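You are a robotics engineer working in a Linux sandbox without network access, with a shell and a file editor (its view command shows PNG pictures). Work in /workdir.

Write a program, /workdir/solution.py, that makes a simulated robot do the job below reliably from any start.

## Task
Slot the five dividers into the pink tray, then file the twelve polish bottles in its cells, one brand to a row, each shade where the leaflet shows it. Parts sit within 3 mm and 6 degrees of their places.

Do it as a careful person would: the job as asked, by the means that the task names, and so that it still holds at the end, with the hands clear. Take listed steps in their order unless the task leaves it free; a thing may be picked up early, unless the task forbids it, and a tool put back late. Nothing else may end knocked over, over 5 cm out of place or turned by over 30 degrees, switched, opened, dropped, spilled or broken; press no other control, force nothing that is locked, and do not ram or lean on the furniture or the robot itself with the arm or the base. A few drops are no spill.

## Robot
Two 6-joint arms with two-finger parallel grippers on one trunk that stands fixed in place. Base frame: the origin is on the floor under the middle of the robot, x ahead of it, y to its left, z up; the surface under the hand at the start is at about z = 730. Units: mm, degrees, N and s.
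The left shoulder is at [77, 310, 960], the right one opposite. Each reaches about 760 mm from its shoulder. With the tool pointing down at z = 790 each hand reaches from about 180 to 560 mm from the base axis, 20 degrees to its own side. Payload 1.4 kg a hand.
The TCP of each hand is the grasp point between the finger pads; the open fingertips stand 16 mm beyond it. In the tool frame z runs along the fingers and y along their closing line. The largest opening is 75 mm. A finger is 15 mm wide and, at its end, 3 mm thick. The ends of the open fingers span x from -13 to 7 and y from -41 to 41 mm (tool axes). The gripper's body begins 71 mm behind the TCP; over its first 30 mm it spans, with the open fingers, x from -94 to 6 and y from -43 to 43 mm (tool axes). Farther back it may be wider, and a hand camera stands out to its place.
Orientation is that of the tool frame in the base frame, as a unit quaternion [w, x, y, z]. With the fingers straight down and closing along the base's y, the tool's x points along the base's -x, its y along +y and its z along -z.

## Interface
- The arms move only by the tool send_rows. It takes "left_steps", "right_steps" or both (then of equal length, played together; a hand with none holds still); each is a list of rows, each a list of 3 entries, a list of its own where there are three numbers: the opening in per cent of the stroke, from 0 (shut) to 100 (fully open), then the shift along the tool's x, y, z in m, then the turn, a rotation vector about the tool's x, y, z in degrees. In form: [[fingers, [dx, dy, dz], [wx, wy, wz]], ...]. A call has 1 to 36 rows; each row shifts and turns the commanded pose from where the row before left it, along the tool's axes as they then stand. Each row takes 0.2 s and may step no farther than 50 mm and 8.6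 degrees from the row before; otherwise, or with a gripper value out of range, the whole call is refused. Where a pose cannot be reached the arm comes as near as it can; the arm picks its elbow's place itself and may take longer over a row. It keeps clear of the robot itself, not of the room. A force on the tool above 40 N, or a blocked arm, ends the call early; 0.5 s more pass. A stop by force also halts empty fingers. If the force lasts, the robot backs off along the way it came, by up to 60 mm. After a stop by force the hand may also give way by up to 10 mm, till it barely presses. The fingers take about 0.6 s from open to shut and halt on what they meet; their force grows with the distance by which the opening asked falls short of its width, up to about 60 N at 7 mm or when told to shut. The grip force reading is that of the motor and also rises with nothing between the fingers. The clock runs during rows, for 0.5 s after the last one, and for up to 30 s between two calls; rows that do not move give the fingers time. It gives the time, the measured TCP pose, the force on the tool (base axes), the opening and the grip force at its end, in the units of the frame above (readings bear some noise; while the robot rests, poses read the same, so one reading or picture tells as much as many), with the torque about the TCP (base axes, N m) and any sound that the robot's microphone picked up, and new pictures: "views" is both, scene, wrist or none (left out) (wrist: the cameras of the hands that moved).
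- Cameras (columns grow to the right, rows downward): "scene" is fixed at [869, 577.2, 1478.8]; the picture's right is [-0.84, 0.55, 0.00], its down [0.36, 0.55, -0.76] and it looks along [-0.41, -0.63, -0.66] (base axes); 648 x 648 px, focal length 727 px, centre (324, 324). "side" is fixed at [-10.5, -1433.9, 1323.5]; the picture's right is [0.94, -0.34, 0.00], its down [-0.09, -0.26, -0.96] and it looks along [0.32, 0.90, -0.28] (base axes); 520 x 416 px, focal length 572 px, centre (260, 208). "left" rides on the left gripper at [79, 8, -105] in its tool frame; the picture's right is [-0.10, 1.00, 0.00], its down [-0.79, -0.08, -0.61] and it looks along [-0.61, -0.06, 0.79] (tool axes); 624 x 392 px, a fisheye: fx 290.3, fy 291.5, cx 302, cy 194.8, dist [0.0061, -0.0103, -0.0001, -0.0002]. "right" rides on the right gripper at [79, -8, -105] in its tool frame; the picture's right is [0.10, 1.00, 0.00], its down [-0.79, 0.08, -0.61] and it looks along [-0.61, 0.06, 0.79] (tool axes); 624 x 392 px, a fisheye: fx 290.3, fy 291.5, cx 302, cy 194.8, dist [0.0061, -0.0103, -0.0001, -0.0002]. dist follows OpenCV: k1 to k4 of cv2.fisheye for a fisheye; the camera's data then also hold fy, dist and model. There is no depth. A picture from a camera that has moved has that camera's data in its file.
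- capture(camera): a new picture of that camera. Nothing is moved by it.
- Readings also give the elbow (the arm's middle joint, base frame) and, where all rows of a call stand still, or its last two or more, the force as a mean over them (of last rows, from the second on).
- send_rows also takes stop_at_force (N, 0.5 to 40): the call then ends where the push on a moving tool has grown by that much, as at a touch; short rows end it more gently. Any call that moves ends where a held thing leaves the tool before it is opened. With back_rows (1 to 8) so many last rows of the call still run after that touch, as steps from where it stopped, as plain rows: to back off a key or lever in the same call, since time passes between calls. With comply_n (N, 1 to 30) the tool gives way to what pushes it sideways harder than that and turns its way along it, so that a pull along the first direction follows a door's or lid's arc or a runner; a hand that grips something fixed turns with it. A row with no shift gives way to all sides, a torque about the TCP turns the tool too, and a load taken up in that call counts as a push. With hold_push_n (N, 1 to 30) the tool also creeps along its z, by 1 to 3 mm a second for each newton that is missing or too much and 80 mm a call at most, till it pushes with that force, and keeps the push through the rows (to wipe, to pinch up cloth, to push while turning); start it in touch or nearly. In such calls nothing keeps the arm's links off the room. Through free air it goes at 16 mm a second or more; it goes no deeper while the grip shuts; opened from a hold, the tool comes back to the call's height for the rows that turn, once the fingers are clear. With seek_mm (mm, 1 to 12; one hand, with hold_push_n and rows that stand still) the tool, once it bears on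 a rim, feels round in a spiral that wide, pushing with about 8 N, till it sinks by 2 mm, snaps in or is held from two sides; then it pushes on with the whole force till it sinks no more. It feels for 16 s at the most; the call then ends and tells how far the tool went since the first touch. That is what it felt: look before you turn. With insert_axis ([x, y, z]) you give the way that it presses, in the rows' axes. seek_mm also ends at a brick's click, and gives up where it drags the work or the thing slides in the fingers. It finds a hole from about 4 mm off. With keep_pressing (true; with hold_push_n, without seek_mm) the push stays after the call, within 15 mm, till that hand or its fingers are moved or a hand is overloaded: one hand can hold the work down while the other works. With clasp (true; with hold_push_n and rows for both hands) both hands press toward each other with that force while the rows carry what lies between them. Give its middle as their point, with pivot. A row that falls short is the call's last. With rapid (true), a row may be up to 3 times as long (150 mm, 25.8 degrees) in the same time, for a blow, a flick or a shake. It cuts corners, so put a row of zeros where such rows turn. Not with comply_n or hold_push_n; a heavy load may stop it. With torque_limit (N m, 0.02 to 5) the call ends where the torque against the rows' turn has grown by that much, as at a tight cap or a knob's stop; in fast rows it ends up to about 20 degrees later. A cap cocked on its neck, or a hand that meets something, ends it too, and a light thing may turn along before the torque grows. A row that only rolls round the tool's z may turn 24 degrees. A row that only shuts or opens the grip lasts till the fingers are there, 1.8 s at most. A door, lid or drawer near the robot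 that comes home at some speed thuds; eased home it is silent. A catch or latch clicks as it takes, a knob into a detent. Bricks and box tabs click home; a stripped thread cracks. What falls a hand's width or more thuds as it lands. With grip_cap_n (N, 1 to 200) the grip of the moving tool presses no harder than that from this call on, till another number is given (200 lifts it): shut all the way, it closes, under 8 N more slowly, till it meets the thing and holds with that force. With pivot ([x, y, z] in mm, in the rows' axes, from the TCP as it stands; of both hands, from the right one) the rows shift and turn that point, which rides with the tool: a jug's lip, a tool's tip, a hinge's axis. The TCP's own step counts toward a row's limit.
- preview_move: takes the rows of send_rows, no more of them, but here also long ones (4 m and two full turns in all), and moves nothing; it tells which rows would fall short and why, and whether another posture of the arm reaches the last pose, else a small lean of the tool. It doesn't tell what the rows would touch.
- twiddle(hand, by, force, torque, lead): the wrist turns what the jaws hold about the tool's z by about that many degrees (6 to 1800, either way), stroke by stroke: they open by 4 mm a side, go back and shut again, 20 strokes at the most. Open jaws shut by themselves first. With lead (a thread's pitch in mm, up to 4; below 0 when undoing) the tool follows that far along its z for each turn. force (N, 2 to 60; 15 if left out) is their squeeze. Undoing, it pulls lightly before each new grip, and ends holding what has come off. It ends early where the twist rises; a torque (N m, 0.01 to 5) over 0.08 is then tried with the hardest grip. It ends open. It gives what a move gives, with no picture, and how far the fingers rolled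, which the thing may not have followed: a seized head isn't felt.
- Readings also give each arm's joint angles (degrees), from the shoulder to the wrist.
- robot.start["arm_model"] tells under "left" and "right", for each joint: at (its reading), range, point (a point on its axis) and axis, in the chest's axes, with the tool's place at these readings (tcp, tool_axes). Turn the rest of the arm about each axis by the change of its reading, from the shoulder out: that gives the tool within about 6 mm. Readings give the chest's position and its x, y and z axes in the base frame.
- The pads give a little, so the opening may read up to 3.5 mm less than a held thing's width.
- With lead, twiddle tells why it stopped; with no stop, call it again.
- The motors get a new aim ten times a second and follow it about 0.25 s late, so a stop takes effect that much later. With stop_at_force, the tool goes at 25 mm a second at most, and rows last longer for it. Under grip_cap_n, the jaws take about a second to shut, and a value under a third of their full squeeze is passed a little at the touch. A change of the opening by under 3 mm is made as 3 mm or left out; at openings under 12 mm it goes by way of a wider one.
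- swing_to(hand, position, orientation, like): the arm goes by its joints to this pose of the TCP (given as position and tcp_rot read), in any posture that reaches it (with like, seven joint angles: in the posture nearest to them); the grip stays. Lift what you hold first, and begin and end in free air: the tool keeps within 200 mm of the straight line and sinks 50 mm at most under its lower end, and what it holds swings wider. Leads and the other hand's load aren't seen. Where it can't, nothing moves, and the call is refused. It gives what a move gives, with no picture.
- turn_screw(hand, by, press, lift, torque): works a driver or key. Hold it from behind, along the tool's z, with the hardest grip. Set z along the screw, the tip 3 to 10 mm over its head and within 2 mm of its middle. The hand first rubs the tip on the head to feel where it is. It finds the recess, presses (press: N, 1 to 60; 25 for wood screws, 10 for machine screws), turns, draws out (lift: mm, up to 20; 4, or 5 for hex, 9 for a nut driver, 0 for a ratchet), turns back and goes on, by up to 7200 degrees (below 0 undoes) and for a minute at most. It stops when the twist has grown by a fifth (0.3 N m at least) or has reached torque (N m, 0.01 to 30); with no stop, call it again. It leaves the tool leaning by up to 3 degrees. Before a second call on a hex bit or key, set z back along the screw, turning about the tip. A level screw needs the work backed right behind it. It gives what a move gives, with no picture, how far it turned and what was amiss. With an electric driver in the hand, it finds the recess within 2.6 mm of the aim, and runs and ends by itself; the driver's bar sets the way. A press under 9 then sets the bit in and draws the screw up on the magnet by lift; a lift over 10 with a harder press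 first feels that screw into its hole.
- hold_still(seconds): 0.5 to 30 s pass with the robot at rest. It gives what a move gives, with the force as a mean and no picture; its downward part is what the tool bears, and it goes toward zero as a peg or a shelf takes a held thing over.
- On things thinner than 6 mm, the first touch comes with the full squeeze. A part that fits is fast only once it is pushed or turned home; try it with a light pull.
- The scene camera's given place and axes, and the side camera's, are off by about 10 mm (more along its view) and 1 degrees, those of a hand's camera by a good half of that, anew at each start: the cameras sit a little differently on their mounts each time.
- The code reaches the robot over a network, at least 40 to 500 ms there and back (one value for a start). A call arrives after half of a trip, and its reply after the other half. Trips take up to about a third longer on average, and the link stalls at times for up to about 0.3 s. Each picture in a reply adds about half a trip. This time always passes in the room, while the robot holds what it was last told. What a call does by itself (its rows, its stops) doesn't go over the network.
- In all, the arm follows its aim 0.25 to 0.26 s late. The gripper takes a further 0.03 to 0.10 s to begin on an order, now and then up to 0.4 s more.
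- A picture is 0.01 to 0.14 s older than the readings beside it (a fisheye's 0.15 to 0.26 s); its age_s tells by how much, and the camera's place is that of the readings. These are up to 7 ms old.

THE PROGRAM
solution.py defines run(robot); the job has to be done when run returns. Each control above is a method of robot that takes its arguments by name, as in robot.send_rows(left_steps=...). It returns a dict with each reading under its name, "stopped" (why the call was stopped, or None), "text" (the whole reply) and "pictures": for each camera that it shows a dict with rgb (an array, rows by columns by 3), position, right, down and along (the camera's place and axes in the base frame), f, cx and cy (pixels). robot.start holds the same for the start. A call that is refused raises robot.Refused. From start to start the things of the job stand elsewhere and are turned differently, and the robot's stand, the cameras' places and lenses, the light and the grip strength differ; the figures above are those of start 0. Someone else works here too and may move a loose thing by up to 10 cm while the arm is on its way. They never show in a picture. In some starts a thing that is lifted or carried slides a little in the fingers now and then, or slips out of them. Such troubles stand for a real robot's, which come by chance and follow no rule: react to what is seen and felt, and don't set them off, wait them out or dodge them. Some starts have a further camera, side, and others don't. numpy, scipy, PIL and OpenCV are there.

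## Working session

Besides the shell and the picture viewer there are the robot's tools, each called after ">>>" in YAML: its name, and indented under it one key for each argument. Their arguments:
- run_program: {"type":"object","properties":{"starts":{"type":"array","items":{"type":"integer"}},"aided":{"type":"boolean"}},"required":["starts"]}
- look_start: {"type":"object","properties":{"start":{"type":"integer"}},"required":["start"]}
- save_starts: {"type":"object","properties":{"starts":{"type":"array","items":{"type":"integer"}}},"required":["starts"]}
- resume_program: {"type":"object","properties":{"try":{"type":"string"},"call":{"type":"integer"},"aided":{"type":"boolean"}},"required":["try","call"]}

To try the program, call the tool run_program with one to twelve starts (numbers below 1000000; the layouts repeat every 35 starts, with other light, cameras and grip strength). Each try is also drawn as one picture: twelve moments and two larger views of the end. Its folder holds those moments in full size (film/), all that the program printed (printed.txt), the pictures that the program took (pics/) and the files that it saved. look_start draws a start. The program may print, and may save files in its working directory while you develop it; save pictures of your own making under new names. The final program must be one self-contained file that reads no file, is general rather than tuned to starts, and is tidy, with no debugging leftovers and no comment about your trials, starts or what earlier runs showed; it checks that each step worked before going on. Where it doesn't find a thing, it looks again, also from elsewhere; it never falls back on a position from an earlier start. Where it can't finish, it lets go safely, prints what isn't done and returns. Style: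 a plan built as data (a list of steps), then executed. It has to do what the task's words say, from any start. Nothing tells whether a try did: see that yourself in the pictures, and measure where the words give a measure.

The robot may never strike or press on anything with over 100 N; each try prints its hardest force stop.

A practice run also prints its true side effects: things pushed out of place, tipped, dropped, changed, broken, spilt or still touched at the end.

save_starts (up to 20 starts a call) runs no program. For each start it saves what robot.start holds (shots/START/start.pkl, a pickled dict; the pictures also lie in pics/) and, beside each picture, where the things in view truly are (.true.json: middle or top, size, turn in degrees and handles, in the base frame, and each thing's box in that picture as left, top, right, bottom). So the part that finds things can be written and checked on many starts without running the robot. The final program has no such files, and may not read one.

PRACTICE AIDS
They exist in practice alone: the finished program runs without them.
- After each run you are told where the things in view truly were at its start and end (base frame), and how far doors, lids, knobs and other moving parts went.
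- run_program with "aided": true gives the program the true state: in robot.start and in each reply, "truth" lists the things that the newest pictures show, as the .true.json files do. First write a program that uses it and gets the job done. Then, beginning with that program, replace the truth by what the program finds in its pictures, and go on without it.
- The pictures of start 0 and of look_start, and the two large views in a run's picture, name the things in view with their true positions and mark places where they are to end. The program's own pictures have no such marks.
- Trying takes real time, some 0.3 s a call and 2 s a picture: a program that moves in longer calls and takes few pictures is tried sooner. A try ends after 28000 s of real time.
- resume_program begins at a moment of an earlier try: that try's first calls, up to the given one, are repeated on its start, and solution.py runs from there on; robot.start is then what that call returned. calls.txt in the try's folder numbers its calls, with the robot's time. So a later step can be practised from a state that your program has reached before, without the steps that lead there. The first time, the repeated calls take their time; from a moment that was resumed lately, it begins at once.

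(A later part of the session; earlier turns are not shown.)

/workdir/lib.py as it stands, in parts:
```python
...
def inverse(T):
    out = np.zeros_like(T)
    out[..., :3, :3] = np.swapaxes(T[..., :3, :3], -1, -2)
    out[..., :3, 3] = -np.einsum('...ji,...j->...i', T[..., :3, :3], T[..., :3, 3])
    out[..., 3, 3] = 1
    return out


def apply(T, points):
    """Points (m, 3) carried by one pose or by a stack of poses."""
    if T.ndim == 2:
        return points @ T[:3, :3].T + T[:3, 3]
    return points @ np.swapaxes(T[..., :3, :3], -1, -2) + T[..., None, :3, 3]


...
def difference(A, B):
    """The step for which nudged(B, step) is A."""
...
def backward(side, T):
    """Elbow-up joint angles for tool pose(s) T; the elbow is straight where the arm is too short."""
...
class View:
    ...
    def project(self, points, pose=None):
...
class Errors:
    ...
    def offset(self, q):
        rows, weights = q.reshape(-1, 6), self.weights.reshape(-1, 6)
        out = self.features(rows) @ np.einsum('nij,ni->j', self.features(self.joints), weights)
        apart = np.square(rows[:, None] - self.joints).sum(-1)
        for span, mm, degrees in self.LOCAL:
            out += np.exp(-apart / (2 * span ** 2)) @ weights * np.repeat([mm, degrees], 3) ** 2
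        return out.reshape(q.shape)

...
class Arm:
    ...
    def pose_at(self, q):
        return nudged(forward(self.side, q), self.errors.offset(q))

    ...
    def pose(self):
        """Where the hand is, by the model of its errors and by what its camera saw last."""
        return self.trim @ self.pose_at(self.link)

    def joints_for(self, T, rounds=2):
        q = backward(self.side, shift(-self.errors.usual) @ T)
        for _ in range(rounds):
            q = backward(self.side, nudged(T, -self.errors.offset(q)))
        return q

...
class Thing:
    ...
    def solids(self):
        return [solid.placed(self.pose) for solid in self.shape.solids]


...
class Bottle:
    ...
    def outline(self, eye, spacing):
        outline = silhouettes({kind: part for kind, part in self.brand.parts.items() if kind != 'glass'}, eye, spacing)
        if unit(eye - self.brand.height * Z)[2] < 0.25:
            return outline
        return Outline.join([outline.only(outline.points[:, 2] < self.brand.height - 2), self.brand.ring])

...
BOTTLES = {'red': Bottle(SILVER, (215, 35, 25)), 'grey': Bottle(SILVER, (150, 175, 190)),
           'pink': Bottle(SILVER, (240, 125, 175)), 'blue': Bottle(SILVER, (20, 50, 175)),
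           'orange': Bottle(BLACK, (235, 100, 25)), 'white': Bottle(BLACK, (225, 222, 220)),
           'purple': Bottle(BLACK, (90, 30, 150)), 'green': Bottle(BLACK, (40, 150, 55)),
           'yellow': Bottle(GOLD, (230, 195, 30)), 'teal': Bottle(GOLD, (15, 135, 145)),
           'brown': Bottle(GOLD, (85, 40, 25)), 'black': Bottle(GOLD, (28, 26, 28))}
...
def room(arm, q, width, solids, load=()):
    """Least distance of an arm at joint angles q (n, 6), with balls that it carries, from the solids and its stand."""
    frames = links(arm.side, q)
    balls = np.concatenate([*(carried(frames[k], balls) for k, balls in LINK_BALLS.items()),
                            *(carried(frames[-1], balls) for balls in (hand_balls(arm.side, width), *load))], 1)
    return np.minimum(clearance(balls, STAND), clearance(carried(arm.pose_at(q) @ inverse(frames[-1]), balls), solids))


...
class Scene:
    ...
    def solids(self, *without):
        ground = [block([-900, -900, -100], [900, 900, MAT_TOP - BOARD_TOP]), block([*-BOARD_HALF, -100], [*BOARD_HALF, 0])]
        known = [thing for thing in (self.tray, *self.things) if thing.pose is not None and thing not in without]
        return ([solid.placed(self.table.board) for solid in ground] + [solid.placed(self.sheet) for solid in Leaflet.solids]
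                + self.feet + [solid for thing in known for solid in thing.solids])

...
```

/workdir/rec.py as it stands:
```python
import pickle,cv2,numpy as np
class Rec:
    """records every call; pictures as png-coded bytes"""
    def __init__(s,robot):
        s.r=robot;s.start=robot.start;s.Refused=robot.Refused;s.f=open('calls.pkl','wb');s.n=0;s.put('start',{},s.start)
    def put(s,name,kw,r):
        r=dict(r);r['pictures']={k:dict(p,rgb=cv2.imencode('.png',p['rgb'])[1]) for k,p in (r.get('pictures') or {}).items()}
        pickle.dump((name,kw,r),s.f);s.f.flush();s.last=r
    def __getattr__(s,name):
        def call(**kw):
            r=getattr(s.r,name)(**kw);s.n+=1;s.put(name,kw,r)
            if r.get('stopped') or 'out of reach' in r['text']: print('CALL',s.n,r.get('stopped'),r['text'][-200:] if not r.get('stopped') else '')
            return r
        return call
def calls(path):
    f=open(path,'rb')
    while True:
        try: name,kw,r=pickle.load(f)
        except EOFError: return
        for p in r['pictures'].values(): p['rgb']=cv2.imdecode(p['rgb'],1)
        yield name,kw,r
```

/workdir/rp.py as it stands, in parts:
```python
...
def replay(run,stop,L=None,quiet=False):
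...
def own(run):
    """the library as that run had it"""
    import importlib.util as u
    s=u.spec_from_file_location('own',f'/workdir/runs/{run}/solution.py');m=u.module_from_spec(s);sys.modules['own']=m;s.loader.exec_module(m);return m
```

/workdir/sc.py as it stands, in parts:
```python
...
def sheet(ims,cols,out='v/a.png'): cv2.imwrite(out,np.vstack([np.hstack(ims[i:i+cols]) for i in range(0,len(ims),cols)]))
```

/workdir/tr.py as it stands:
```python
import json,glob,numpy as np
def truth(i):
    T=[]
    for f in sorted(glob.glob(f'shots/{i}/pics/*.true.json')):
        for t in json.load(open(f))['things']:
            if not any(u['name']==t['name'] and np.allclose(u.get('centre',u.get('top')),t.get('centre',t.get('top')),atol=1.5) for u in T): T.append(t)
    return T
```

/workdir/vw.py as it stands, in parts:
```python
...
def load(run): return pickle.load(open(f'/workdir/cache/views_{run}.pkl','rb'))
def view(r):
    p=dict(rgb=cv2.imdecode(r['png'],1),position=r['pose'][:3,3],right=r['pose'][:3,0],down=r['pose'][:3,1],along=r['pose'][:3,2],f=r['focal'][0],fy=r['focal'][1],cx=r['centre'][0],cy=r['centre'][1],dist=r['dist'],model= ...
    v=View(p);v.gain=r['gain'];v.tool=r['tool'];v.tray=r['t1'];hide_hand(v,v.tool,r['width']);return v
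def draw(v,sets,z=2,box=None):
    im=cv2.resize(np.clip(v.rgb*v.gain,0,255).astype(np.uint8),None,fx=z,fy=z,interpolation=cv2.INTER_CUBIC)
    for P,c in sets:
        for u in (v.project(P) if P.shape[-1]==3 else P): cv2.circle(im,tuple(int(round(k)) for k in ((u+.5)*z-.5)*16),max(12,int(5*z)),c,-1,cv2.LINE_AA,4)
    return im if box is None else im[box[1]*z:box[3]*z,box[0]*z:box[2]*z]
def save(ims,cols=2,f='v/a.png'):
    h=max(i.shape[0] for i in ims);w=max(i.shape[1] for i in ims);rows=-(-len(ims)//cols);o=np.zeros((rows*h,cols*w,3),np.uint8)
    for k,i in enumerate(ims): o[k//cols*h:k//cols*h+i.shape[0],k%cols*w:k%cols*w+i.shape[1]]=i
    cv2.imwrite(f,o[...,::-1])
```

```bash
cd /workdir && cat t77.py vw.py x_dbg.py lg ed.py; ls cache | head -80; ls runs | tail -20
```

```text
"""re-place saved views with the current lib; report tray jumps and single-view bottle places"""
import sys
from vw import *
np.set_printoptions(precision=1,suppress=True,linewidth=200)
RID=[sh.outline.only(sh.outline.kinds=='ridge').placed(sl) for sh in (LONG,SHORT) for sl in sh.slots]
def replace(r,tb,ridges):
    v=view(r);tb.board=r['board'];tb.ridges=ridges;guess=r['guess']@r['mount'];to_eye=lever(guess[:3,3]-r['guess'][:3,3])
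    doubt=to_eye@(4*r['doubt']+np.diag([1,1,1,.2,.2,.2])**2)@to_eye.T;tb.place(v,guess,doubt);v.tool=v.pose@inverse(r['mount']);return v
if __name__=='__main__':
  for run in sys.argv[1:]:
    R=load(run);tb=Table(None);out=[]
    R=[r for r in R if r['things'] and all(p is not None and box_distance(p[:3,3],r['t1'],TRAY_HALF)<0 for n,p in r['things'].items() if 'div' in n) and not (r['held'] and 'div' in r['held'])]
    tb.tray=R[0]['t0']
    for r in R:
        v=replace(r,tb,RID);B={}
        for n,p in r['things'].items():
            if n in BOTTLES and p is not None and n!=r['held'] and box_distance(p[:3,3],r['t1'],TRAY_HALF)<0 and v.has_tray:
                g=tb.tray@inverse(r['t1'])@p;b=BOTTLES[n]
                if v.shows(v.project(apply(g,b.brand.ring.points))).all() and v.scale_at(apply(g,b.middle))>1.2:
                    q,m=b.fit(g,[v],tb);B[n]=((inverse(tb.tray)@q)[:2,3],m.share,(inverse(r['t1'])@p)[:2,3],apply(inverse(q),v.eye))
        out.append(dict(n=r['n'],arm=r['arm'],by=r['by'],has=v.has_tray,m={k:m.share for k,m in v.match.items()},new=difference(tb.tray,tb.board)[[0,1,5]],old=difference(r['t1'],tb.board)[[0,1,5]],B=B,pose=v.pose,tray=tb.tray,eye=apply(inverse(tb.tray),v.eye)))
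    pickle.dump(out,open(f'cache/re_{run}.pkl','wb'))
    for k in('old','new'):
        d=np.diff([o[k] for o in out if o['has']],axis=0);print(run,k,len(d),len(out),'sd',d.std(0).round(2).tolist(),'mad',(1.48*np.median(abs(d),0)).round(2).tolist(),'max',abs(d).max(0))
import pickle,cv2
from lib import *
def load(run): return pickle.load(open(f'/workdir/cache/views_{run}.pkl','rb'))
def view(r):
    p=dict(rgb=cv2.imdecode(r['png'],1),position=r['pose'][:3,3],right=r['pose'][:3,0],down=r['pose'][:3,1],along=r['pose'][:3,2],f=r['focal'][0],fy=r['focal'][1],cx=r['centre'][0],cy=r['centre'][1],dist=r['dist'],model='fisheye')
    v=View(p);v.gain=r['gain'];v.tool=r['tool'];v.tray=r['t1'];hide_hand(v,v.tool,r['width']);return v
def draw(v,sets,z=2,box=None):
    im=cv2.resize(np.clip(v.rgb*v.gain,0,255).astype(np.uint8),None,fx=z,fy=z,interpolation=cv2.INTER_CUBIC)
    for P,c in sets:
        for u in (v.project(P) if P.shape[-1]==3 else P): cv2.circle(im,tuple(int(round(k)) for k in ((u+.5)*z-.5)*16),max(12,int(5*z)),c,-1,cv2.LINE_AA,4)
    return im if box is None else im[box[1]*z:box[3]*z,box[0]*z:box[2]*z]
def save(ims,cols=2,f='v/a.png'):
    h=max(i.shape[0] for i in ims);w=max(i.shape[1] for i in ims);rows=-(-len(ims)//cols);o=np.zeros((rows*h,cols*w,3),np.uint8)
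    for k,i in enumerate(ims): o[k//cols*h:k//cols*h+i.shape[0],k%cols*w:k%cols*w+i.shape[1]]=i
    cv2.imwrite(f,o[...,::-1])
import sys;sys.path.insert(0,'/workdir')
import pickle as _p,time as _t
from rec import Rec
np.set_printoptions(precision=1,suppress=True,linewidth=220)
_R=[]
def debug(robot):
    _R[:]=[Rec(robot),open('log.txt','w')];return _R[0]
def log(*a):
    if _R: print(_R[0].n,*a,file=_R[1],flush=True)
def finish(w):
    _p.dump(dict(board=w.table.board,tray=w.table.tray,things={t.name:(t.pose,t.place) for t in w.scene.things}),open('end.pkl','wb'))
LIMIT=[7,800]
_M=[]
def tripped(w,m):
    log('MISHAP',m);_M.append(m)
    if len(_M)>=LIMIT[0] or w.robot.n>LIMIT[1]:
        finish(w);raise _Stop()
class _Stop(BaseException): pass
_run=run
def run(robot):
    try: _run(robot)
    except _Stop: print('debug stop')
#!/bin/bash
# lg run from to : compact log
awk -v a=${2:-0} -v b=${3:-99999} '$1>=a && $1<=b' runs/$1/log.txt | grep -v ' found ' | sed -E 's/ +/ /g; s/\[ /[/g; s/ \]/]/g; s/-0\.([] ])/0\1/g; s/\.([] ])/\1/g'
def sub(p,a,b):
    p=p if '/' in p or p.startswith('x_') else 'src/'+p
    s=open(p).read();assert s.count(a)==1,(p,a,s.count(a));open(p,'w').write(s.replace(a,b))
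P.pkl
leaf.pkl
moves.pkl
re_024_start0.pkl
re_024_start17.pkl
re_024_start26.pkl
re_024_start4.pkl
re_024_start8.pkl
rec_024_start0.pkl
rec_024_start17.pkl
rec_024_start26.pkl
rec_024_start4.pkl
rec_024_start8.pkl
sess.pkl
sv0.pkl
sv1.pkl
sv10.pkl
sv11.pkl
sv12.pkl
sv13.pkl
sv14.pkl
sv16.pkl
sv17.pkl
sv19.pkl
sv2.pkl
sv20.pkl
sv21.pkl
sv23.pkl
sv25.pkl
sv26.pkl
sv27.pkl
sv29.pkl
sv3.pkl
sv30.pkl
sv32.pkl
sv33.pkl
sv34.pkl
sv4.pkl
sv5.pkl
sv6.pkl
sv7.pkl
sv8.pkl
sv9.pkl
views_024_start0.pkl
views_024_start17.pkl
views_024_start26.pkl
views_024_start4.pkl
views_024_start5.pkl
views_024_start8.pkl
world0.pkl
world1.pkl
world10.pkl
world11.pkl
world12.pkl
world13.pkl
world14.pkl
world16.pkl
world17.pkl
world19.pkl
world2.pkl
world20.pkl
world21.pkl
world23.pkl
world25.pkl
world26.pkl
world27.pkl
world29.pkl
world3.pkl
world30.pkl
world32.pkl
world33.pkl
world34.pkl
world4.pkl
world5.pkl
world6.pkl
world7.pkl
world8.pkl
world9.pkl
x.pkl
yaw.pkl
020_start34
020_start4
020_start8
020_start9
021_start0
021_start4
022_start0
022_start4
023_start0
023_start17
023_start26
023_start4
024_start0
024_start17
024_start26
024_start4
024_start5
024_start8
025_start17
025_start26
```

```bash
cd /workdir && cat > t78.py <<'E'
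import pickle,numpy as np
np.set_printoptions(precision=1,suppress=True,linewidth=200)
for s in (0,4,8,17,26):
    out=pickle.load(open(f'cache/re_024_start{s}.pkl','rb'))
    D={}
    for o in out:
        for n,(p,sh,old,eye) in o['B'].items():
            if sh>.4: D.setdefault(n,[]).append(np.r_[p,sh,eye,o['arm']=='left',o['n']])
    print('start',s)
    for n,L in D.items():
        L=np.array(L);m=np.median(L[:,:2],0)
        cellp=np.round(m/41+[0,.5])*41-[0,20.5]
        print('  %-7s n=%2d'%(n,len(L)),'med',m-cellp,'sd',L[:,:2].std(0),'L',np.median(L[L[:,6]==1,:2],0)-cellp if (L[:,6]==1).any() else None,'R',np.median(L[L[:,6]==0,:2],0)-cellp if (L[:,6]==0).any() else None,'share %.2f'%L[:,2].mean())
E
python3 t78.py; cat t73.py rp.py | head -80
```

```text
start 0
  pink    n=13 med [ 3.3 -1.2] sd [0.6 1.1] L [ 3.3 -1.5] R [ 3.  -1.2] share 0.50
  grey    n=23 med [-0.9 -0.2] sd [1.1 1.2] L [ 0.1 -1.9] R [-0.9  0.1] share 0.54
  blue    n=16 med [-0.4 -1.6] sd [0.5 0.2] L [-1.  -1.9] R [-0.3 -1.5] share 0.62
  red     n=18 med [1.4 2.7] sd [0.3 0.3] L [1.5 2.6] R [1.1 2.7] share 0.61
  purple  n=18 med [0.2 0.5] sd [0.6 0.2] L [-0.5  0.1] R [0.2 0.6] share 0.69
  white   n=13 med [-0.3  0.7] sd [0.5 0.2] L [0.5 0.4] R [-0.3  0.7] share 0.60
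  green   n=14 med [ 0.8 -0.3] sd [1.2 0.7] L [ 1.1 -0.6] R [ 0.7 -0.3] share 0.65
  orange  n= 9 med [ 0.8 -0.1] sd [0.5 0.3] L [ 1.2 -0.1] R [0.7 0. ] share 0.74
  brown   n=10 med [-0.6 -0.4] sd [0.3 0.3] L [-0.7 -0.5] R [-0.3 -0.4] share 0.66
  teal    n= 6 med [-1.3  0.2] sd [0.1 0.2] L [-1.2  0.1] R [-1.4  0.4] share 0.64
  black   n= 3 med [ 0.  -1.2] sd [0.1 0.1] L [-0.1 -1.2] R [ 0.  -1.1] share 0.73
  yellow  n= 3 med [1.5 1.3] sd [0.2 0.2] L [1.6 1.4] R [1.2 1. ] share 0.66
start 4
  red     n=32 med [-1.1  0.1] sd [0.8 0.9] L [-1.6 -0.3] R [-0.8  0.1] share 0.57
  grey    n=26 med [-0.4  2.2] sd [0.7 1.4] L [-1.   2.8] R [-0.4  2.2] share 0.59
  pink    n=45 med [ 0.2 -0.8] sd [1.2 0.4] L [-0.8 -1. ] R [ 0.3 -0.7] share 0.61
  blue    n=29 med [ 2.1 -0.5] sd [0.4 0.2] L [ 1.2 -0.1] R [ 2.2 -0.5] share 0.70
  orange  n=30 med [ 1.6 -0.8] sd [1.2 0.6] L [ 1.4 -0.6] R [ 1.7 -0.9] share 0.64
  white   n=10 med [-0.8 -0.7] sd [0.4 0.4] L [-0.7 -0.4] R [-1.  -0.9] share 0.50
  purple  n=25 med [-0.8 -1.9] sd [0.7 1.5] L [-1.2 -2.1] R [-0.8 -1.9] share 0.63
  green   n=30 med [ 0.6 -1. ] sd [0.8 0.4] L [-0.1 -1.2] R [ 0.6 -1. ] share 0.69
  yellow  n=14 med [1.  0.4] sd [0.3 0.2] L [0.8 0.5] R [1.1 0.3] share 0.69
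  teal    n=19 med [-0.6  0.9] sd [0.4 0.3] L [-0.7  1. ] R [-0.5  0.8] share 0.72
  brown   n=21 med [-0.6  0.3] sd [0.4 0.2] L [-1.3  0.6] R [-0.6  0.3] share 0.71
  black   n=17 med [ 1.3 -0.9] sd [0.4 0.2] L [ 0.4 -0.5] R [ 1.3 -1. ] share 0.74
start 8
  grey    n=47 med [-0.7  0.7] sd [0.3 0.5] L [-0.7  0.8] R [-0.7  0.4] share 0.57
  pink    n=53 med [-0.8  0.6] sd [0.3 0.3] L [-0.8  0.7] R [-0.8  0.2] share 0.53
  red     n=22 med [-1.2  0.8] sd [2.2 0.3] L [-0.6  0.8] R [-1.9  0.7] share 0.66
  blue    n=49 med [-2.1 -0.3] sd [0.6 0.3] L [-2.2 -0.3] R [-2.  -0.3] share 0.59
  white   n=62 med [ 1.2 -0.8] sd [0.8 0.4] L [ 1.2 -0.6] R [ 1.  -1.1] share 0.55
  purple  n=64 med [0.9 1.3] sd [0.8 0.4] L [0.9 1.5] R [0.8 1.1] share 0.75
  orange  n=38 med [-0.5  0.3] sd [0.3 0.2] L [-0.5  0.3] R [-0.5  0.3] share 0.74
  green   n=38 med [-2.7  2.7] sd [1.7 1. ] L [-1.1  2.4] R [-2.7  2.8] share 0.73
  teal    n=39 med [-1.6 -0.7] sd [1.  0.7] L [-1.4 -0.6] R [-1.6 -0.7] share 0.74
  brown   n=32 med [-1.5  0.6] sd [1.4 1.1] L [-1.4  0.8] R [-1.5  0.4] share 0.72
  yellow  n=18 med [-0.1 -0.7] sd [0.3 0.2] L [-0.4 -0.6] R [-0.1 -0.7] share 0.70
  black   n=15 med [-1.2 -0.5] sd [1.3 0.4] L [-1.2 -0.4] R [-1.2 -0.6] share 0.68
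start 17
  red     n=26 med [ 0.8 -0.5] sd [1.2 0.5] L [ 0.8 -0.5] R [ 0.8 -0.6] share 0.66
  grey    n=35 med [-0.6  0.2] sd [1.6 1.1] L [-0.5  0.3] R [-0.6  0.2] share 0.61
  pink    n=36 med [-0.8 -0.8] sd [0.2 0.7] L [-0.8 -0.8] R [-0.9 -1.1] share 0.63
  blue    n=24 med [-1.2 -1.5] sd [0.3 1.1] L [-1.2 -1.4] R [-1.1 -1.5] share 0.66
  orange  n=29 med [1.4 0.3] sd [0.2 0.2] L [1.6 0.3] R [1.3 0.3] share 0.70
  white   n=15 med [-1.2 -1.2] sd [0.3 0.9] L [-1.2 -0.8] R [-1.1 -1.2] share 0.50
  purple  n=30 med [-0.   1.6] sd [0.2 0.2] L [0.1 1.6] R [-0.1  1.6] share 0.68
  green   n=26 med [0.4 1.2] sd [1.1 0.6] L [0.5 1.2] R [0.2 1.3] share 0.67
  yellow  n=18 med [-1.  -0.5] sd [0.6 0.6] L [-0.8 -0.4] R [-1.  -0.5] share 0.66
  teal    n=17 med [-0.1 -0. ] sd [0.2 0.1] L [-0.1  0.1] R [-0.2 -0.1] share 0.73
  brown   n=12 med [-0.2 -1.3] sd [0.7 1. ] L [ 0.  -0.5] R [-0.2 -1.7] share 0.65
  black   n= 9 med [0.8 0.4] sd [0.3 0.3] L [0.8 0.6] R [0.8 0.4] share 0.69
start 26
  red     n=24 med [-0.3 -0.5] sd [0.4 0.2] L [-0.3 -0.5] R [-0.2 -0.4] share 0.60
  grey    n=29 med [-1.6  0.3] sd [0.9 0.9] L [-1.3  0.4] R [-1.6  0.2] share 0.65
  pink    n=29 med [-0.4 -0.2] sd [0.7 0.6] L [-0.4 -0.1] R [-0.5 -0.2] share 0.64
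  blue    n=16 med [-1.9 -0.6] sd [0.9 0.5] L [-1.8 -0.5] R [-1.9 -0.6] share 0.72
  orange  n=34 med [0.2 1.4] sd [0.4 0.2] L [0.3 1.5] R [0.2 1.4] share 0.74
  white   n=19 med [-1.7  0.5] sd [0.2 0.7] L [-1.6  0.5] R [-1.7  0.4] share 0.56
  purple  n=30 med [-0.4 -0.8] sd [0.6 0.4] L [-0.4 -0.6] R [-0.4 -0.8] share 0.67
  green   n=21 med [-0.1 -1.8] sd [1.1 1.7] L [-0.  -1.8] R [-0.1 -1.8] share 0.68
  yellow  n=20 med [ 0.5 -0.4] sd [0.3 0.1] L [ 0.5 -0.4] R [ 0.4 -0.5] share 0.68
  teal    n=18 med [-0.4  0.8] sd [0.3 0.2] L [-0.4  0.9] R [-0.4  0.7] share 0.75
  brown   n=13 med [-1.2 -0.7] sd [0.3 0.4] L [-1.3 -0.5] R [-1.  -0.8] share 0.66
  black   n=10 med [0.5 1.1] sd [0.2 0.2] L [0.4 1. ] R [0.6 1.1] share 0.70
"""views of a run with pose, saved for offline work: cache/views_RUN.pkl"""
import sys,pickle,rp,numpy as np,cv2
run=sys.argv[1];L=rp.own(run);R=[];W=[]
ini=L.Worker.__init__;pbh=L.Table.place_by_hand
def init(s,r): ini(s,r);W.append(s)
def place(tb,view,arm,q):
    w=W[0];t0=tb.tray;tool=arm.pose_at(q);doubt=arm.errors.doubt(q);v=pbh(tb,view,arm,q)
    f=sys._getframe(1);by=[]
    while f and len(by)<6: by.append(f.f_code.co_name);f=f.f_back
    R.append(dict(n=arm.robot.n,arm=arm.name,q=q,guess=tool,doubt=doubt,mount=arm.mount,width=arm.width,png=cv2.imencode('.png',v.rgb)[1],focal=v.focal,centre=v.centre,dist=v.dist,gain=v.gain,pose=v.pose,tool=v.tool,t0=t0,t1=tb.tray,board=tb.board,by=by,
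        held=w.held and w.held.name,hold=w.hold,things={t.name:t.pose for t in w.scene.things} if w.scene else {},truth=getattr(arm.robot,'last',{}).get('truth')))
    return v
L.Worker.__init__=init;L.Table.place_by_hand=place;L.tripped=lambda *a:None;L.print=lambda *a:None
rp.replay(run,9999,L,True)
pickle.dump(R,open(f'cache/views_{run}.pkl','wb'));print(run,len(R))
"""replay a recorded run through the current lib; returns the worker at call n"""
import os;os.environ.setdefault('OMP_NUM_THREADS','1');os.environ.setdefault('OPENBLAS_NUM_THREADS','1')
import sys,numpy as np
from rec import calls
class End(BaseException): pass
class Fake:
    class Refused(Exception): pass
    def __init__(s,path,stop):
        s.it=calls(path);s.start=next(s.it)[2];s.n=0;s.stop=stop;s.last=s.start
    def __getattr__(s,name):
        def call(**kw):
            if s.n>=s.stop: raise End(name,kw)
            try: nm,k,r=next(s.it)
            except StopIteration: raise End(name,kw)
            if nm!=name: print('DIVERGED at',s.n+1,nm,name);raise End(name,kw)
            s.n+=1;s.last=r;s.kw=k
            return r
        return call
def replay(run,stop,L=None,quiet=False):
    if L is None: import lib as L
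    f=Fake(f'/workdir/runs/{run}/calls.pkl',stop);keep=[]
    init=L.Worker.__init__
    def grab(s,r): init(s,r);keep.append(s)
    L.Worker.__init__=grab;L.debug=lambda r:r;L.finish=lambda w:None
    L.log=(lambda *a:None) if quiet else (lambda *a:print(f.n,*a))
    frames=[]
    try: L.run(f)
    except End:
        tb=sys.exc_info()[2]
        while tb: frames.append(tb.tb_frame);tb=tb.tb_next
    L.Worker.__init__=init
    w=keep[0];w.frames={fr.f_code.co_name:dict(fr.f_locals) for fr in frames}
    return w
def own(run):
    """the library as that run had it"""
    import importlib.util as u
    s=u.spec_from_file_location('own',f'/workdir/runs/{run}/solution.py');m=u.module_from_spec(s);sys.modules['own']=m;s.loader.exec_module(m);return m
```

```bash
cd /workdir && cat t72.py; ./lg 024_start0 | grep -n -E "faces|MISHAP|FAILED|CHECK" | cut -c1-200 | head -40
```

```text
import pickle,glob,sys,re
from lib import *
from tr import truth
names='red grey pink blue orange white purple green yellow teal brown'.split()
for d in sorted(glob.glob('runs/%s_start*'%sys.argv[1])):
    s=int(d.split('start')[1]);T=truth(s%35);e=pickle.load(open(d+'/end.pkl','rb'));o=np.array(min(t['centre'] for t in T if t['name']=='long divider'))
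    M=e['board']@inverse(shift([o[0]+125,o[1]-85,BOARD_TOP]));B=[t for t in T if 'bottle' in t['name']]
    L=open(d+'/log.txt').read();out=[];seen=set()
    for n,y in re.findall(r'faces (\w+) ([-\d.]+)',L):
        m=re.search(r'found %s \(array\(\[([^\]]*)\]\), array\(\[([^\]]*)'%n,L);c=np.array(eval(m[1]))
        t=min(B,key=lambda t:np.linalg.norm(apply(M,np.array(t['centre']))-c))
        if n in seen or n=='black' or abs(t['tilt'])>20: continue
        seen.add(n);out.append('%s %.1f'%(n,wrap(float(y)-t['yaw']-bearing(M[:3,0]),180 if n in names[:4] else 90)))
    print(s,*out,sep=' | ')
27:58 MISHAP the long divider 1 would not go in
46:75 MISHAP the long divider 1 would not go in
65:92 MISHAP the long divider 1 would not go in
93:119 MISHAP the long divider 1 would not go in
205:225 CHECK [] [[1.7 1.4 2.1 1.9 1.8]
210:231 MISHAP the pink is not where it was
215:262 faces pink 70.2 [1.7 1.7 1.7 1.3 1 0.6 0.5 0.4]
242:290 faces grey 176.5 [1.8 1.7 1.7 1.7 1.6 1.6 1.4 1.4]
290:338 faces blue 100.0 [1.9 1.9 1.7 1.7 1.7 1.5 1.5 1.2]
317:366 faces red 179.2 [1.7 1.7 1.3 1.3 1.3 1.3 1.2 1.2]
420:470 faces brown 51.5 [2 1.7 1.7 1.7 1.7 1.5 1.5 1.4]
438:489 faces teal 9.5 [1.9 1.9 1.7 1.7 1.7 1.7 1.5 1.4]
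462:513 faces black 22.0 [2 2 1.7 1.7 1.7 1.7 1.7 1.7]
480:532 faces yellow 52.7 [2.7 1.7 1.7 1.7 1.6 1.4 1.4 1.3]
513:556 CHECK ['pink', 'grey', 'blue', 'teal', 'black'] [[4 2.5 3.1 1.6 1.4 1.3 1.9 1.7 2.2 2.6 2.7 1.1]
517:559 MISHAP the pink is not where it was
522:590 MISHAP the pink is not where it was
```

```bash
cd /workdir && ./lg 024_start5 120 260 | cut -c1-190 | grep -v " look " | head -70
```

```text
126 recognise long divider 1 [-1.2 1.3 1.5 -0.2 0 -0.1] 0.83 314
126 recognise long divider 2 [-0.8 0.9 1.8 -0.1 0 0] 0.76 294
126 recognise short divider 1 [-0.5 1.9 -0.4 0 -0.2 0.1] 0.71 207
126 recognise short divider 2 [-0.6 1.9 0.2 0 0.1 0.1] 0.73 204
126 recognise short divider 3 [-0.1 1.6 -0.2 0 -0.3 0.1] 0.69 198
126 CHECK [] [[1.5 1.5 1.9 2 2]
133 recognise red [1 0.9 0 0 0 0] 0.54 324
133 faces red 26.0 [1.7 1.7 1.7 1.4 1.4 1.4 1.3 1.2]
133 MOVE red right 2.0 grip [-1.4 2.5 72.1] [0.3 -0.5 -0.8] to [554.5 -16.2 740] [0 0 1]
135 recognise red [0.3 -0.3 0 0 0 0] 0.68 113
137 take red miss [1.3 0.2 0.1 -0.2 -0.3 0.2] width 17.1/18.0
140 held [0.7 -0.4 -0.2 0.1 0.2 -0.1] 0.79 84 w 17.1
140 over [-1.3 2.4 -0.4 -1.2 1.9 -0.4]
142 held [-0.1 0.2 0 0 0 0] 0.77 55 w 17.1
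142 down 1 [-0.5 1.3 -0.8 -0.2 1.2 -0.8]
145 recognise red [-0.2 -0.4 0.3 0.4 -0.2 0] 0.48 89
145 SEATED red [1.8 0]
151 recognise grey [-6 -3.5 1.6 0.8 0.6 6.5] 0.35 306
151 MOVE grey left 20.5 grip [-6.9 0 22.2] [0.8 0 0.6] to [320 -231 751.5] [0 -1 0]
154 recognise grey [1.1 1.3 1.9 3 3.2 -0.3] 0.25 65
156 take grey miss [-4.6 -1 -9.2 -0.6 -1.7 0.7] width 32.3/31.0
157 MISHAP the left arm stopped short: stopped in row 7 (left hand): the held thing left the tool; the commanded pose is now the measured one
159 MISHAP the grey slipped out of the fingers
190 recognise grey [-1 -0.8 1.8 1.3 1.2 2.1] 0.27 323
190 MOVE grey left 18.7 grip [-9.7 -2.1 58.1] [0.7 0.1 0.7] to [320 -231 751.5] [0 -1 0]
193 recognise grey [-6.3 4.4 5.3 2.5 2.2 2.4] 0.25 75
193 MISHAP the grey is not where it was
224 recognise grey [0.2 0.7 1.7 0.4 0.4 -4.5] 0.29 330
224 MOVE grey left 18.0 grip [-9.7 -2.1 58.1] [0.7 0.1 0.7] to [320 -231 751.5] [0 -1 0]
227 recognise grey [-3.2 7.3 1.1 -0.2 -0.1 -1.7] 0.17 82
227 MISHAP the grey is not where it was
258 recognise grey [-0.9 -0.5 2.5 1.3 1.1 -0.2] 0.20 327
258 MISHAP the grey is not where it was
```

```bash
cd /workdir && export OMP_NUM_THREADS=1 OPENBLAS_NUM_THREADS=1 && cat > t79.py <<'E'
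import sys
from vw import *
run,name=sys.argv[1:3];ns=[int(a) for a in sys.argv[3:]]
R=load(run);ims=[]
for r in R:
    if r['n'] in ns:
        v=view(r);p=r['things'][name]
        if p is None: p=last
        last=p;b=BOTTLES[name];c=v.project(apply(p,b.middle)).astype(int);h=70
        x0,y0=np.clip(c[0]-h,0,624-2*h),np.clip(c[1]-h,0,392-2*h)
        o=b.outline(apply(inverse(p),v.eye),3)
        ims+=[draw(v,[],3,(x0,y0,x0+2*h,y0+2*h))]
        print(r['n'],r['arm'],r['by'][:4],v.eye,apply(p,b.middle),p[:3,2])
save(ims,3)
E
python3 -c "
from vw import *
print([(r['n'],r['by'][2]) for r in load('024_start5') if 140<r['n']<230])"; python3 t79.py 024_start5 grey 147 149 151 154 186 188 190 193
```

```text
[(142, 'watch'), (145, 'carry'), (147, 'visit'), (149, 'visit'), (151, 'visit'), (154, 'take'), (171, 'put_in_place'), (171, 'put_in_place'), (171, 'put_in_place'), (171, 'put_in_place'), (171, 'put_in_place'), (171, 'put_in_place'), (184, 'put_in_place'), (184, 'put_in_place'), (184, 'put_in_place'), (184, 'put_in_place'), (184, 'put_in_place'), (184, 'put_in_place'), (186, 'visit'), (188, 'visit'), (190, 'visit'), (193, 'take'), (205, 'put_in_place'), (205, 'put_in_place'), (205, 'put_in_place'), (205, 'put_in_place'), (205, 'put_in_place'), (205, 'put_in_place'), (218, 'put_in_place'), (218, 'put_in_place'), (218, 'put_in_place'), (218, 'put_in_place'), (218, 'put_in_place'), (218, 'put_in_place'), (220, 'visit'), (222, 'visit'), (224, 'visit'), (227, 'take')]
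147 right ['look', 'look', 'visit', 'examine'] [463.8  65.1 779.3] [672.3  46.6 744.7] [ 0.6 -0.8 -0. ]
149 right ['look', 'look', 'visit', 'examine'] [500.2 -51.5 814.4] [672.3  46.6 744.7] [ 0.6 -0.8 -0. ]
151 right ['look', 'look', 'visit', 'examine'] [509.  -65.1 812.8] [672.3  46.6 744.7] [ 0.6 -0.8 -0. ]
154 left ['look', 'look', 'take', 'carry'] [575.1 148.6 817.3] [669.6  46.2 745.6] [ 0.7 -0.7 -0. ]
186 right ['look', 'look', 'visit', 'examine'] [500.   25.6 805.4] [656.2  50.8 744.7] [ 0.7 -0.8 -0. ]
188 right ['look', 'look', 'visit', 'examine'] [517.5 -26.7 797.8] [656.2  50.8 744.7] [ 0.7 -0.8 -0. ]
190 right ['look', 'look', 'visit', 'examine'] [557.2 -67.7 804.2] [656.2  50.8 744.7] [ 0.7 -0.8 -0. ]
193 left ['look', 'look', 'take', 'carry'] [587.9 130.9 812.3] [656.3  51.  745.2] [ 0.7 -0.7 -0. ]
```

View /workdir/v/a.png

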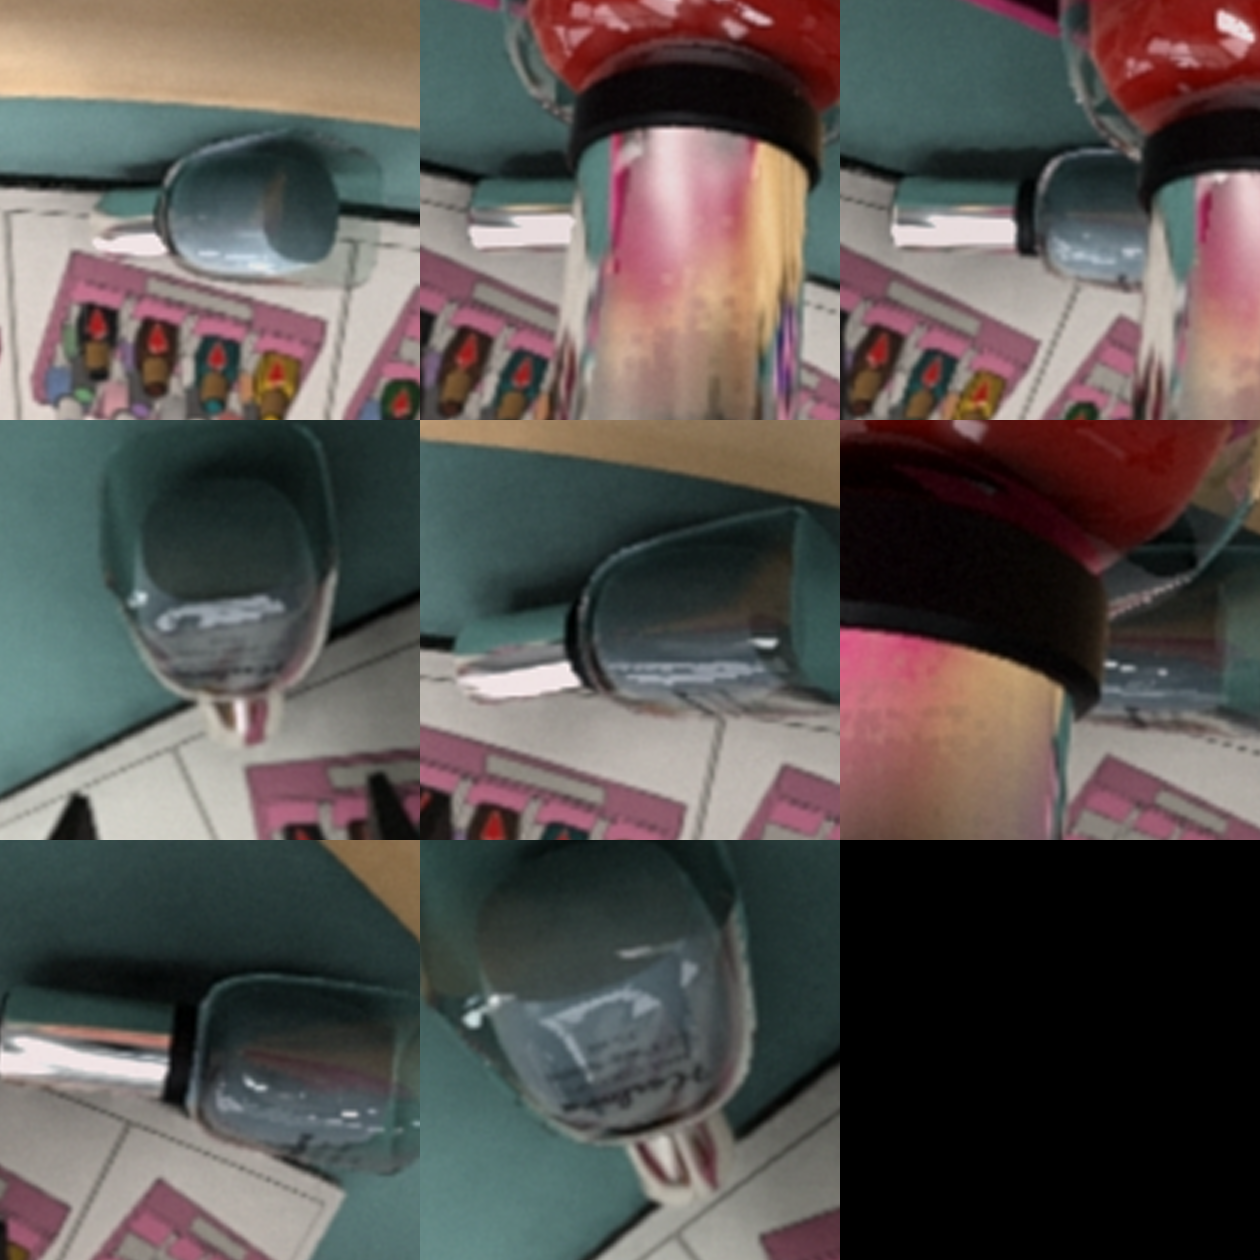

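```bash
cd /workdir && export OMP_NUM_THREADS=1 OPENBLAS_NUM_THREADS=1 && ./lg 024_start5 146 158 | cut -c1-200; cat > t80.py <<'E'
import rp,sys,numpy as np
from rec import calls
from lib import *
np.set_printoptions(precision=1,suppress=True,linewidth=200)
run=sys.argv[1];a,b=map(int,sys.argv[2:4])
for n,(nm,k,r) in enumerate(calls(f'runs/{run}/calls.pkl')):
    if a<=n<=b and nm!='capture':
        h='left' if 'left_steps' in k or k.get('hand')=='left' else 'right'
        print(n,nm,h,len(k.get(h+'_steps',[])),np.array(r[h+'_position']),np.array(r[h+'_joint angles']),np.array(r[h+'_wrist_force']),r[h+'_width'],r['stopped'])
    if n>b: break
E
python3 t80.py 024_start5 152 158; python3 - <<'E'
import pickle,numpy as np
np.set_printoptions(precision=1,suppress=True,linewidth=200)
from lib import *
import rp
L=rp.own('024_start5')
w=rp.replay('024_start5',155,L,True)
f=w.frames['take'];arm=f['arm'];goal=f['goal']
print('goal q',arm.joints_for(inverse(arm.trim)@goal,3),'\nnow q',arm.link,'\ntold',backward(arm.side,arm.told),'trim',difference(arm.pose,arm.pose_at(arm.link)))
print('goal',goal[:3,3],'pose',arm.pose[:3,3],'offset',arm.errors.offset(arm.link))
print('board',w.table.board[:3,3],'tray',w.table.tray[:3,3],'sheet',w.scene.sheet[:3,3])
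for i,s in enumerate(w.scene.solids()):
    c=L.room(arm,arm.link[None],44,[s])[0]
    if c<25: print(i,s.pose[:3,3],s.half,c)
E
```

```text
147 look right b0.52 t0.00 trim [-1.7 -1.4 0.5 -0.1 0.1 -0.2] tray [63.9 0.3 0.1]
149 look right b0.49 t0.02 trim [0 -0.2 0 0.1 0 0.1] tray [63.9 0.3 0.1]
151 look right b0.38 t0.48 trim [0.1 1 -1.2 0 0.1 0] tray [63.9 0.3 0.1]
151 recognise grey [-6 -3.5 1.6 0.8 0.6 6.5] 0.35 306
151 MOVE grey left 20.5 grip [-6.9 0 22.2] [0.8 0 0.6] to [320 -231 751.5] [0 -1 0]
154 look left b0.69 t0.80 trim [0.4 0.3 -0.8 -0.1 0.2 -0.1] tray [63.2 -0.3 -0.1]
154 recognise grey [1.1 1.3 1.9 3 3.2 -0.3] 0.25 65
156 take grey miss [-4.6 -1 -9.2 -0.6 -1.7 0.7] width 32.3/31.0
157 MISHAP the left arm stopped short: stopped in row 7 (left hand): the held thing left the tool; the commanded pose is now the measured one
152 send_rows right 29 [ 266.8 -507.   985.1] [-44.9  12.9   0.   88.8  77.   90.4   0.5] [-0.2  0.7 -2.1] 74.9 None
153 send_rows left 32 [654.9  63.1 796.3] [ 19.1  76.    0.   30.7  36.   74.7 -19.8] [-13.6   5.6   1. ] 44.1 None
155 send_rows left 9 [651.9  65.4 766. ] [ 19.6  87.5   0.   12.7  45.6  76.7 -21.2] [-0.4  0.1 -0.6] 44.1 None
156 send_rows left 4 [651.7  66.3 764.2] [ 19.5  87.5   0.   13.   45.3  76.6 -21.2] [-0.9  0.2  0.4] 32.3 None
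157 send_rows left 7 [645.7  68.8 794.9] [ 19.4  80.2   0.   20.7  45.8  76.6 -21.2] [-1.8 -0.1 -2.2] 0.0 stopped in row 7 (left hand): the held thing left the tool; the commanded pose is now the measured one
158 send_rows left 6 [646.5  69.  849.3] [ 19.4  78.1   0.   13.2  53.2  76.6 -21.2] [ 0.   0.1 -1. ] 0.0 None
goal q [ 19.4  87.8  13.8  46.   76.6 -20.9] 
now q [ 19.4  87.5  12.7  45.5  76.6 -21.2] 
told [ 19.6  87.   13.8  45.   76.7 -21.2] trim [ 0.4  0.2 -0.8 -0.1  0.2 -0.1]
goal [658.1  59.1 753.1] pose [656.5  59.3 763.3] offset [ 3.5 -7.4 -2.5  0.4  0.8  0.5]
board [450. -76. 736.] tray [513.2 -76.3 736. ] sheet [704.9 -15.1 735.8]
0 [450. -76. 683.] [900. 900.  47.] 17.58228061190175
26 [658.   59.3 746.2] [18.5 18.5 22.8] 2.8289221867678016
27 [686.8  31.8 742. ] [ 9.   9.  17.2] 18.644301960226965
36 [535.3 183.1 756.5] [14.5 14.5 20.5] 17.895391803120887
37 [535.3 183.1 798.5] [ 8.4  8.4 21.5] 9.857404136493649
```

```bash
cd /workdir && cat t56.py sv.py tr.py; ls -la cache/world0.pkl cache/sv0.pkl
```

```text
import pickle,sys,time
from lib import *
np.set_printoptions(precision=0,suppress=True,linewidth=200)
def world(s):
    tb,A,lf,order,F,D=pickle.load(open(f'cache/world{s}.pkl','rb'))
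    for a in A: a.errors.usual=np.median([r[1] for r in a.errors.records],0)[:3];a.trim=np.eye(4)
    sc=Scene(tb,A,lf,order)
    for t,p in zip(sc.dividers,D): t.pose=p;t.name='div'
    for t in sc.bottles: t.pose=F[t.name]
    sc.note_feet()
    return sc
if __name__=='__main__':
  for s in map(int,sys.argv[1:]):
    sc=world(s);out=[];t0=time.time();n=0
    for t in sc.things:
        o=[]
        for k in range(8):
            m=sc.next_move(t)
            if m is None: o.append('NONE'+('' if is_upright(t.pose) else 'L'));break
            a=m.arm;u=m.thing;a.link=rest_joints(a);q0=a.joints_for(raised(u.pose@m.grip.taking,HOVER))
            r=route(a,q0,m.grip.opening,sc.solids());a.link=q0
            if u is sc.tray: r2=1;o.append('pull%.0f/%.0f'%tuple(difference(m.target,sc.home)[[0,5]]));sc.table.tray=m.target;sc.follow_tray(True)
            else: r2=route(a,a.joints_for(raised(m.target,44)@m.grip.holding),0,sc.solids(u),[carried(inverse(m.grip.holding),x.balls()) for x in u.shape.solids])
            o.append('%s%s%.0f%s%s'%('' if u is t else '['+u.name+']',m.arm.name[0],m.cost,('e%.0f'%a.joints_for(m.target@m.grip.holding)[2] if t.name=='div' else '')+('' if r else '!R1'),'' if r2 else '!R2'));u.pose=m.target;n+=1
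            if sc.is_seated(t): break
        t.pose=sc.table.tray@t.place
        if len(o)>1 or m is None or m.cost>(4 if t.name=='div' else 12) or '!' in o[0]: out.append(t.name+':'+','.join(o))
    print(s,n,'%.0fs'%(time.time()-t0),' '.join(out),flush=True)
import pickle,glob,os
from lib import *
from rec import calls
from tr import truth
class Rb:
    def __init__(s,st): s.start=st
def have(): return sorted({int(p.split('start')[1]) for p in glob.glob('runs/01[789]_start*')+glob.glob('runs/020_start*') if os.path.exists(p+'/calls.pkl')})
def survey(s,fresh=False):
    f=f'cache/sv{s}.pkl'
    if fresh or not os.path.exists(f):
        os.makedirs('cache',exist_ok=True)
        C=calls(sorted(glob.glob(f'runs/01[789]_start{s}/calls.pkl')+glob.glob(f'runs/020_start{s}/calls.pkl'))[-1]);st=next(C)[2];A={h:Arm(Rb(st),h) for h in SIDES};tb=Table(None);raw={h:[] for h in SIDES};V=[]
        scene=View(st['pictures']['scene']);scene.h='scene';tb.locate(scene)
        for n,kw,r in C:
            if n=='capture':
                c=kw['camera'];v=View(r['pictures'][c])
                if c=='scene': tb.locate(v);v.h='scene';scene=v
                else: raw[c].append((v,A[c].link.copy()))
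            else:
                for h in SIDES:
                    if h+'_steps' in kw or kw.get('hand')==h: A[h].read(r)
        for h,a in A.items():
            a.mount=fit_mount([v for v,q in raw[h]],a.mount)
            for v,q in raw[h]: tb.place_by_hand(v,a,q);v.h=h;V.append(v)
            a.robot=None
        pickle.dump((tb,V+[scene],list(A.values())),open(f,'wb'))
    tb,V,A=pickle.load(open(f,'rb'))
    T=truth(s%35);o=np.array(min(t['centre'] for t in T if t['name']=='long divider'))
    M=tb.board@inverse(shift([o[0]+125,o[1]-85,BOARD_TOP]))
    for t in T: t['c']=apply(M,np.array(t['centre']));t['y']=t['yaw']+bearing(M[:3,0])
    return tb,V,A,T
if __name__=='__main__':
    for s in have():
        tb,V,A,T=survey(s,True);print(s,' '.join('%s%.2f/%.2f'%('' if getattr(v,'placed',1) else '!',v.match['board'].share,v.match['tray'].share) for v in V),tb.board[:2,3].round(),bearing(tb.board[:3,0]).round(1))
import json,glob,numpy as np
def truth(i):
    T=[]
    for f in sorted(glob.glob(f'shots/{i}/pics/*.true.json')):
        for t in json.load(open(f))['things']:
            if not any(u['name']==t['name'] and np.allclose(u.get('centre',u.get('top')),t.get('centre',t.get('top')),atol=1.5) for u in T): T.append(t)
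    return T
-rw-r--r-- 1 agent agent 11499900 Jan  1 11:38 cache/sv0.pkl
-rw-r--r-- 1 agent agent    25206 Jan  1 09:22 cache/world0.pkl
```

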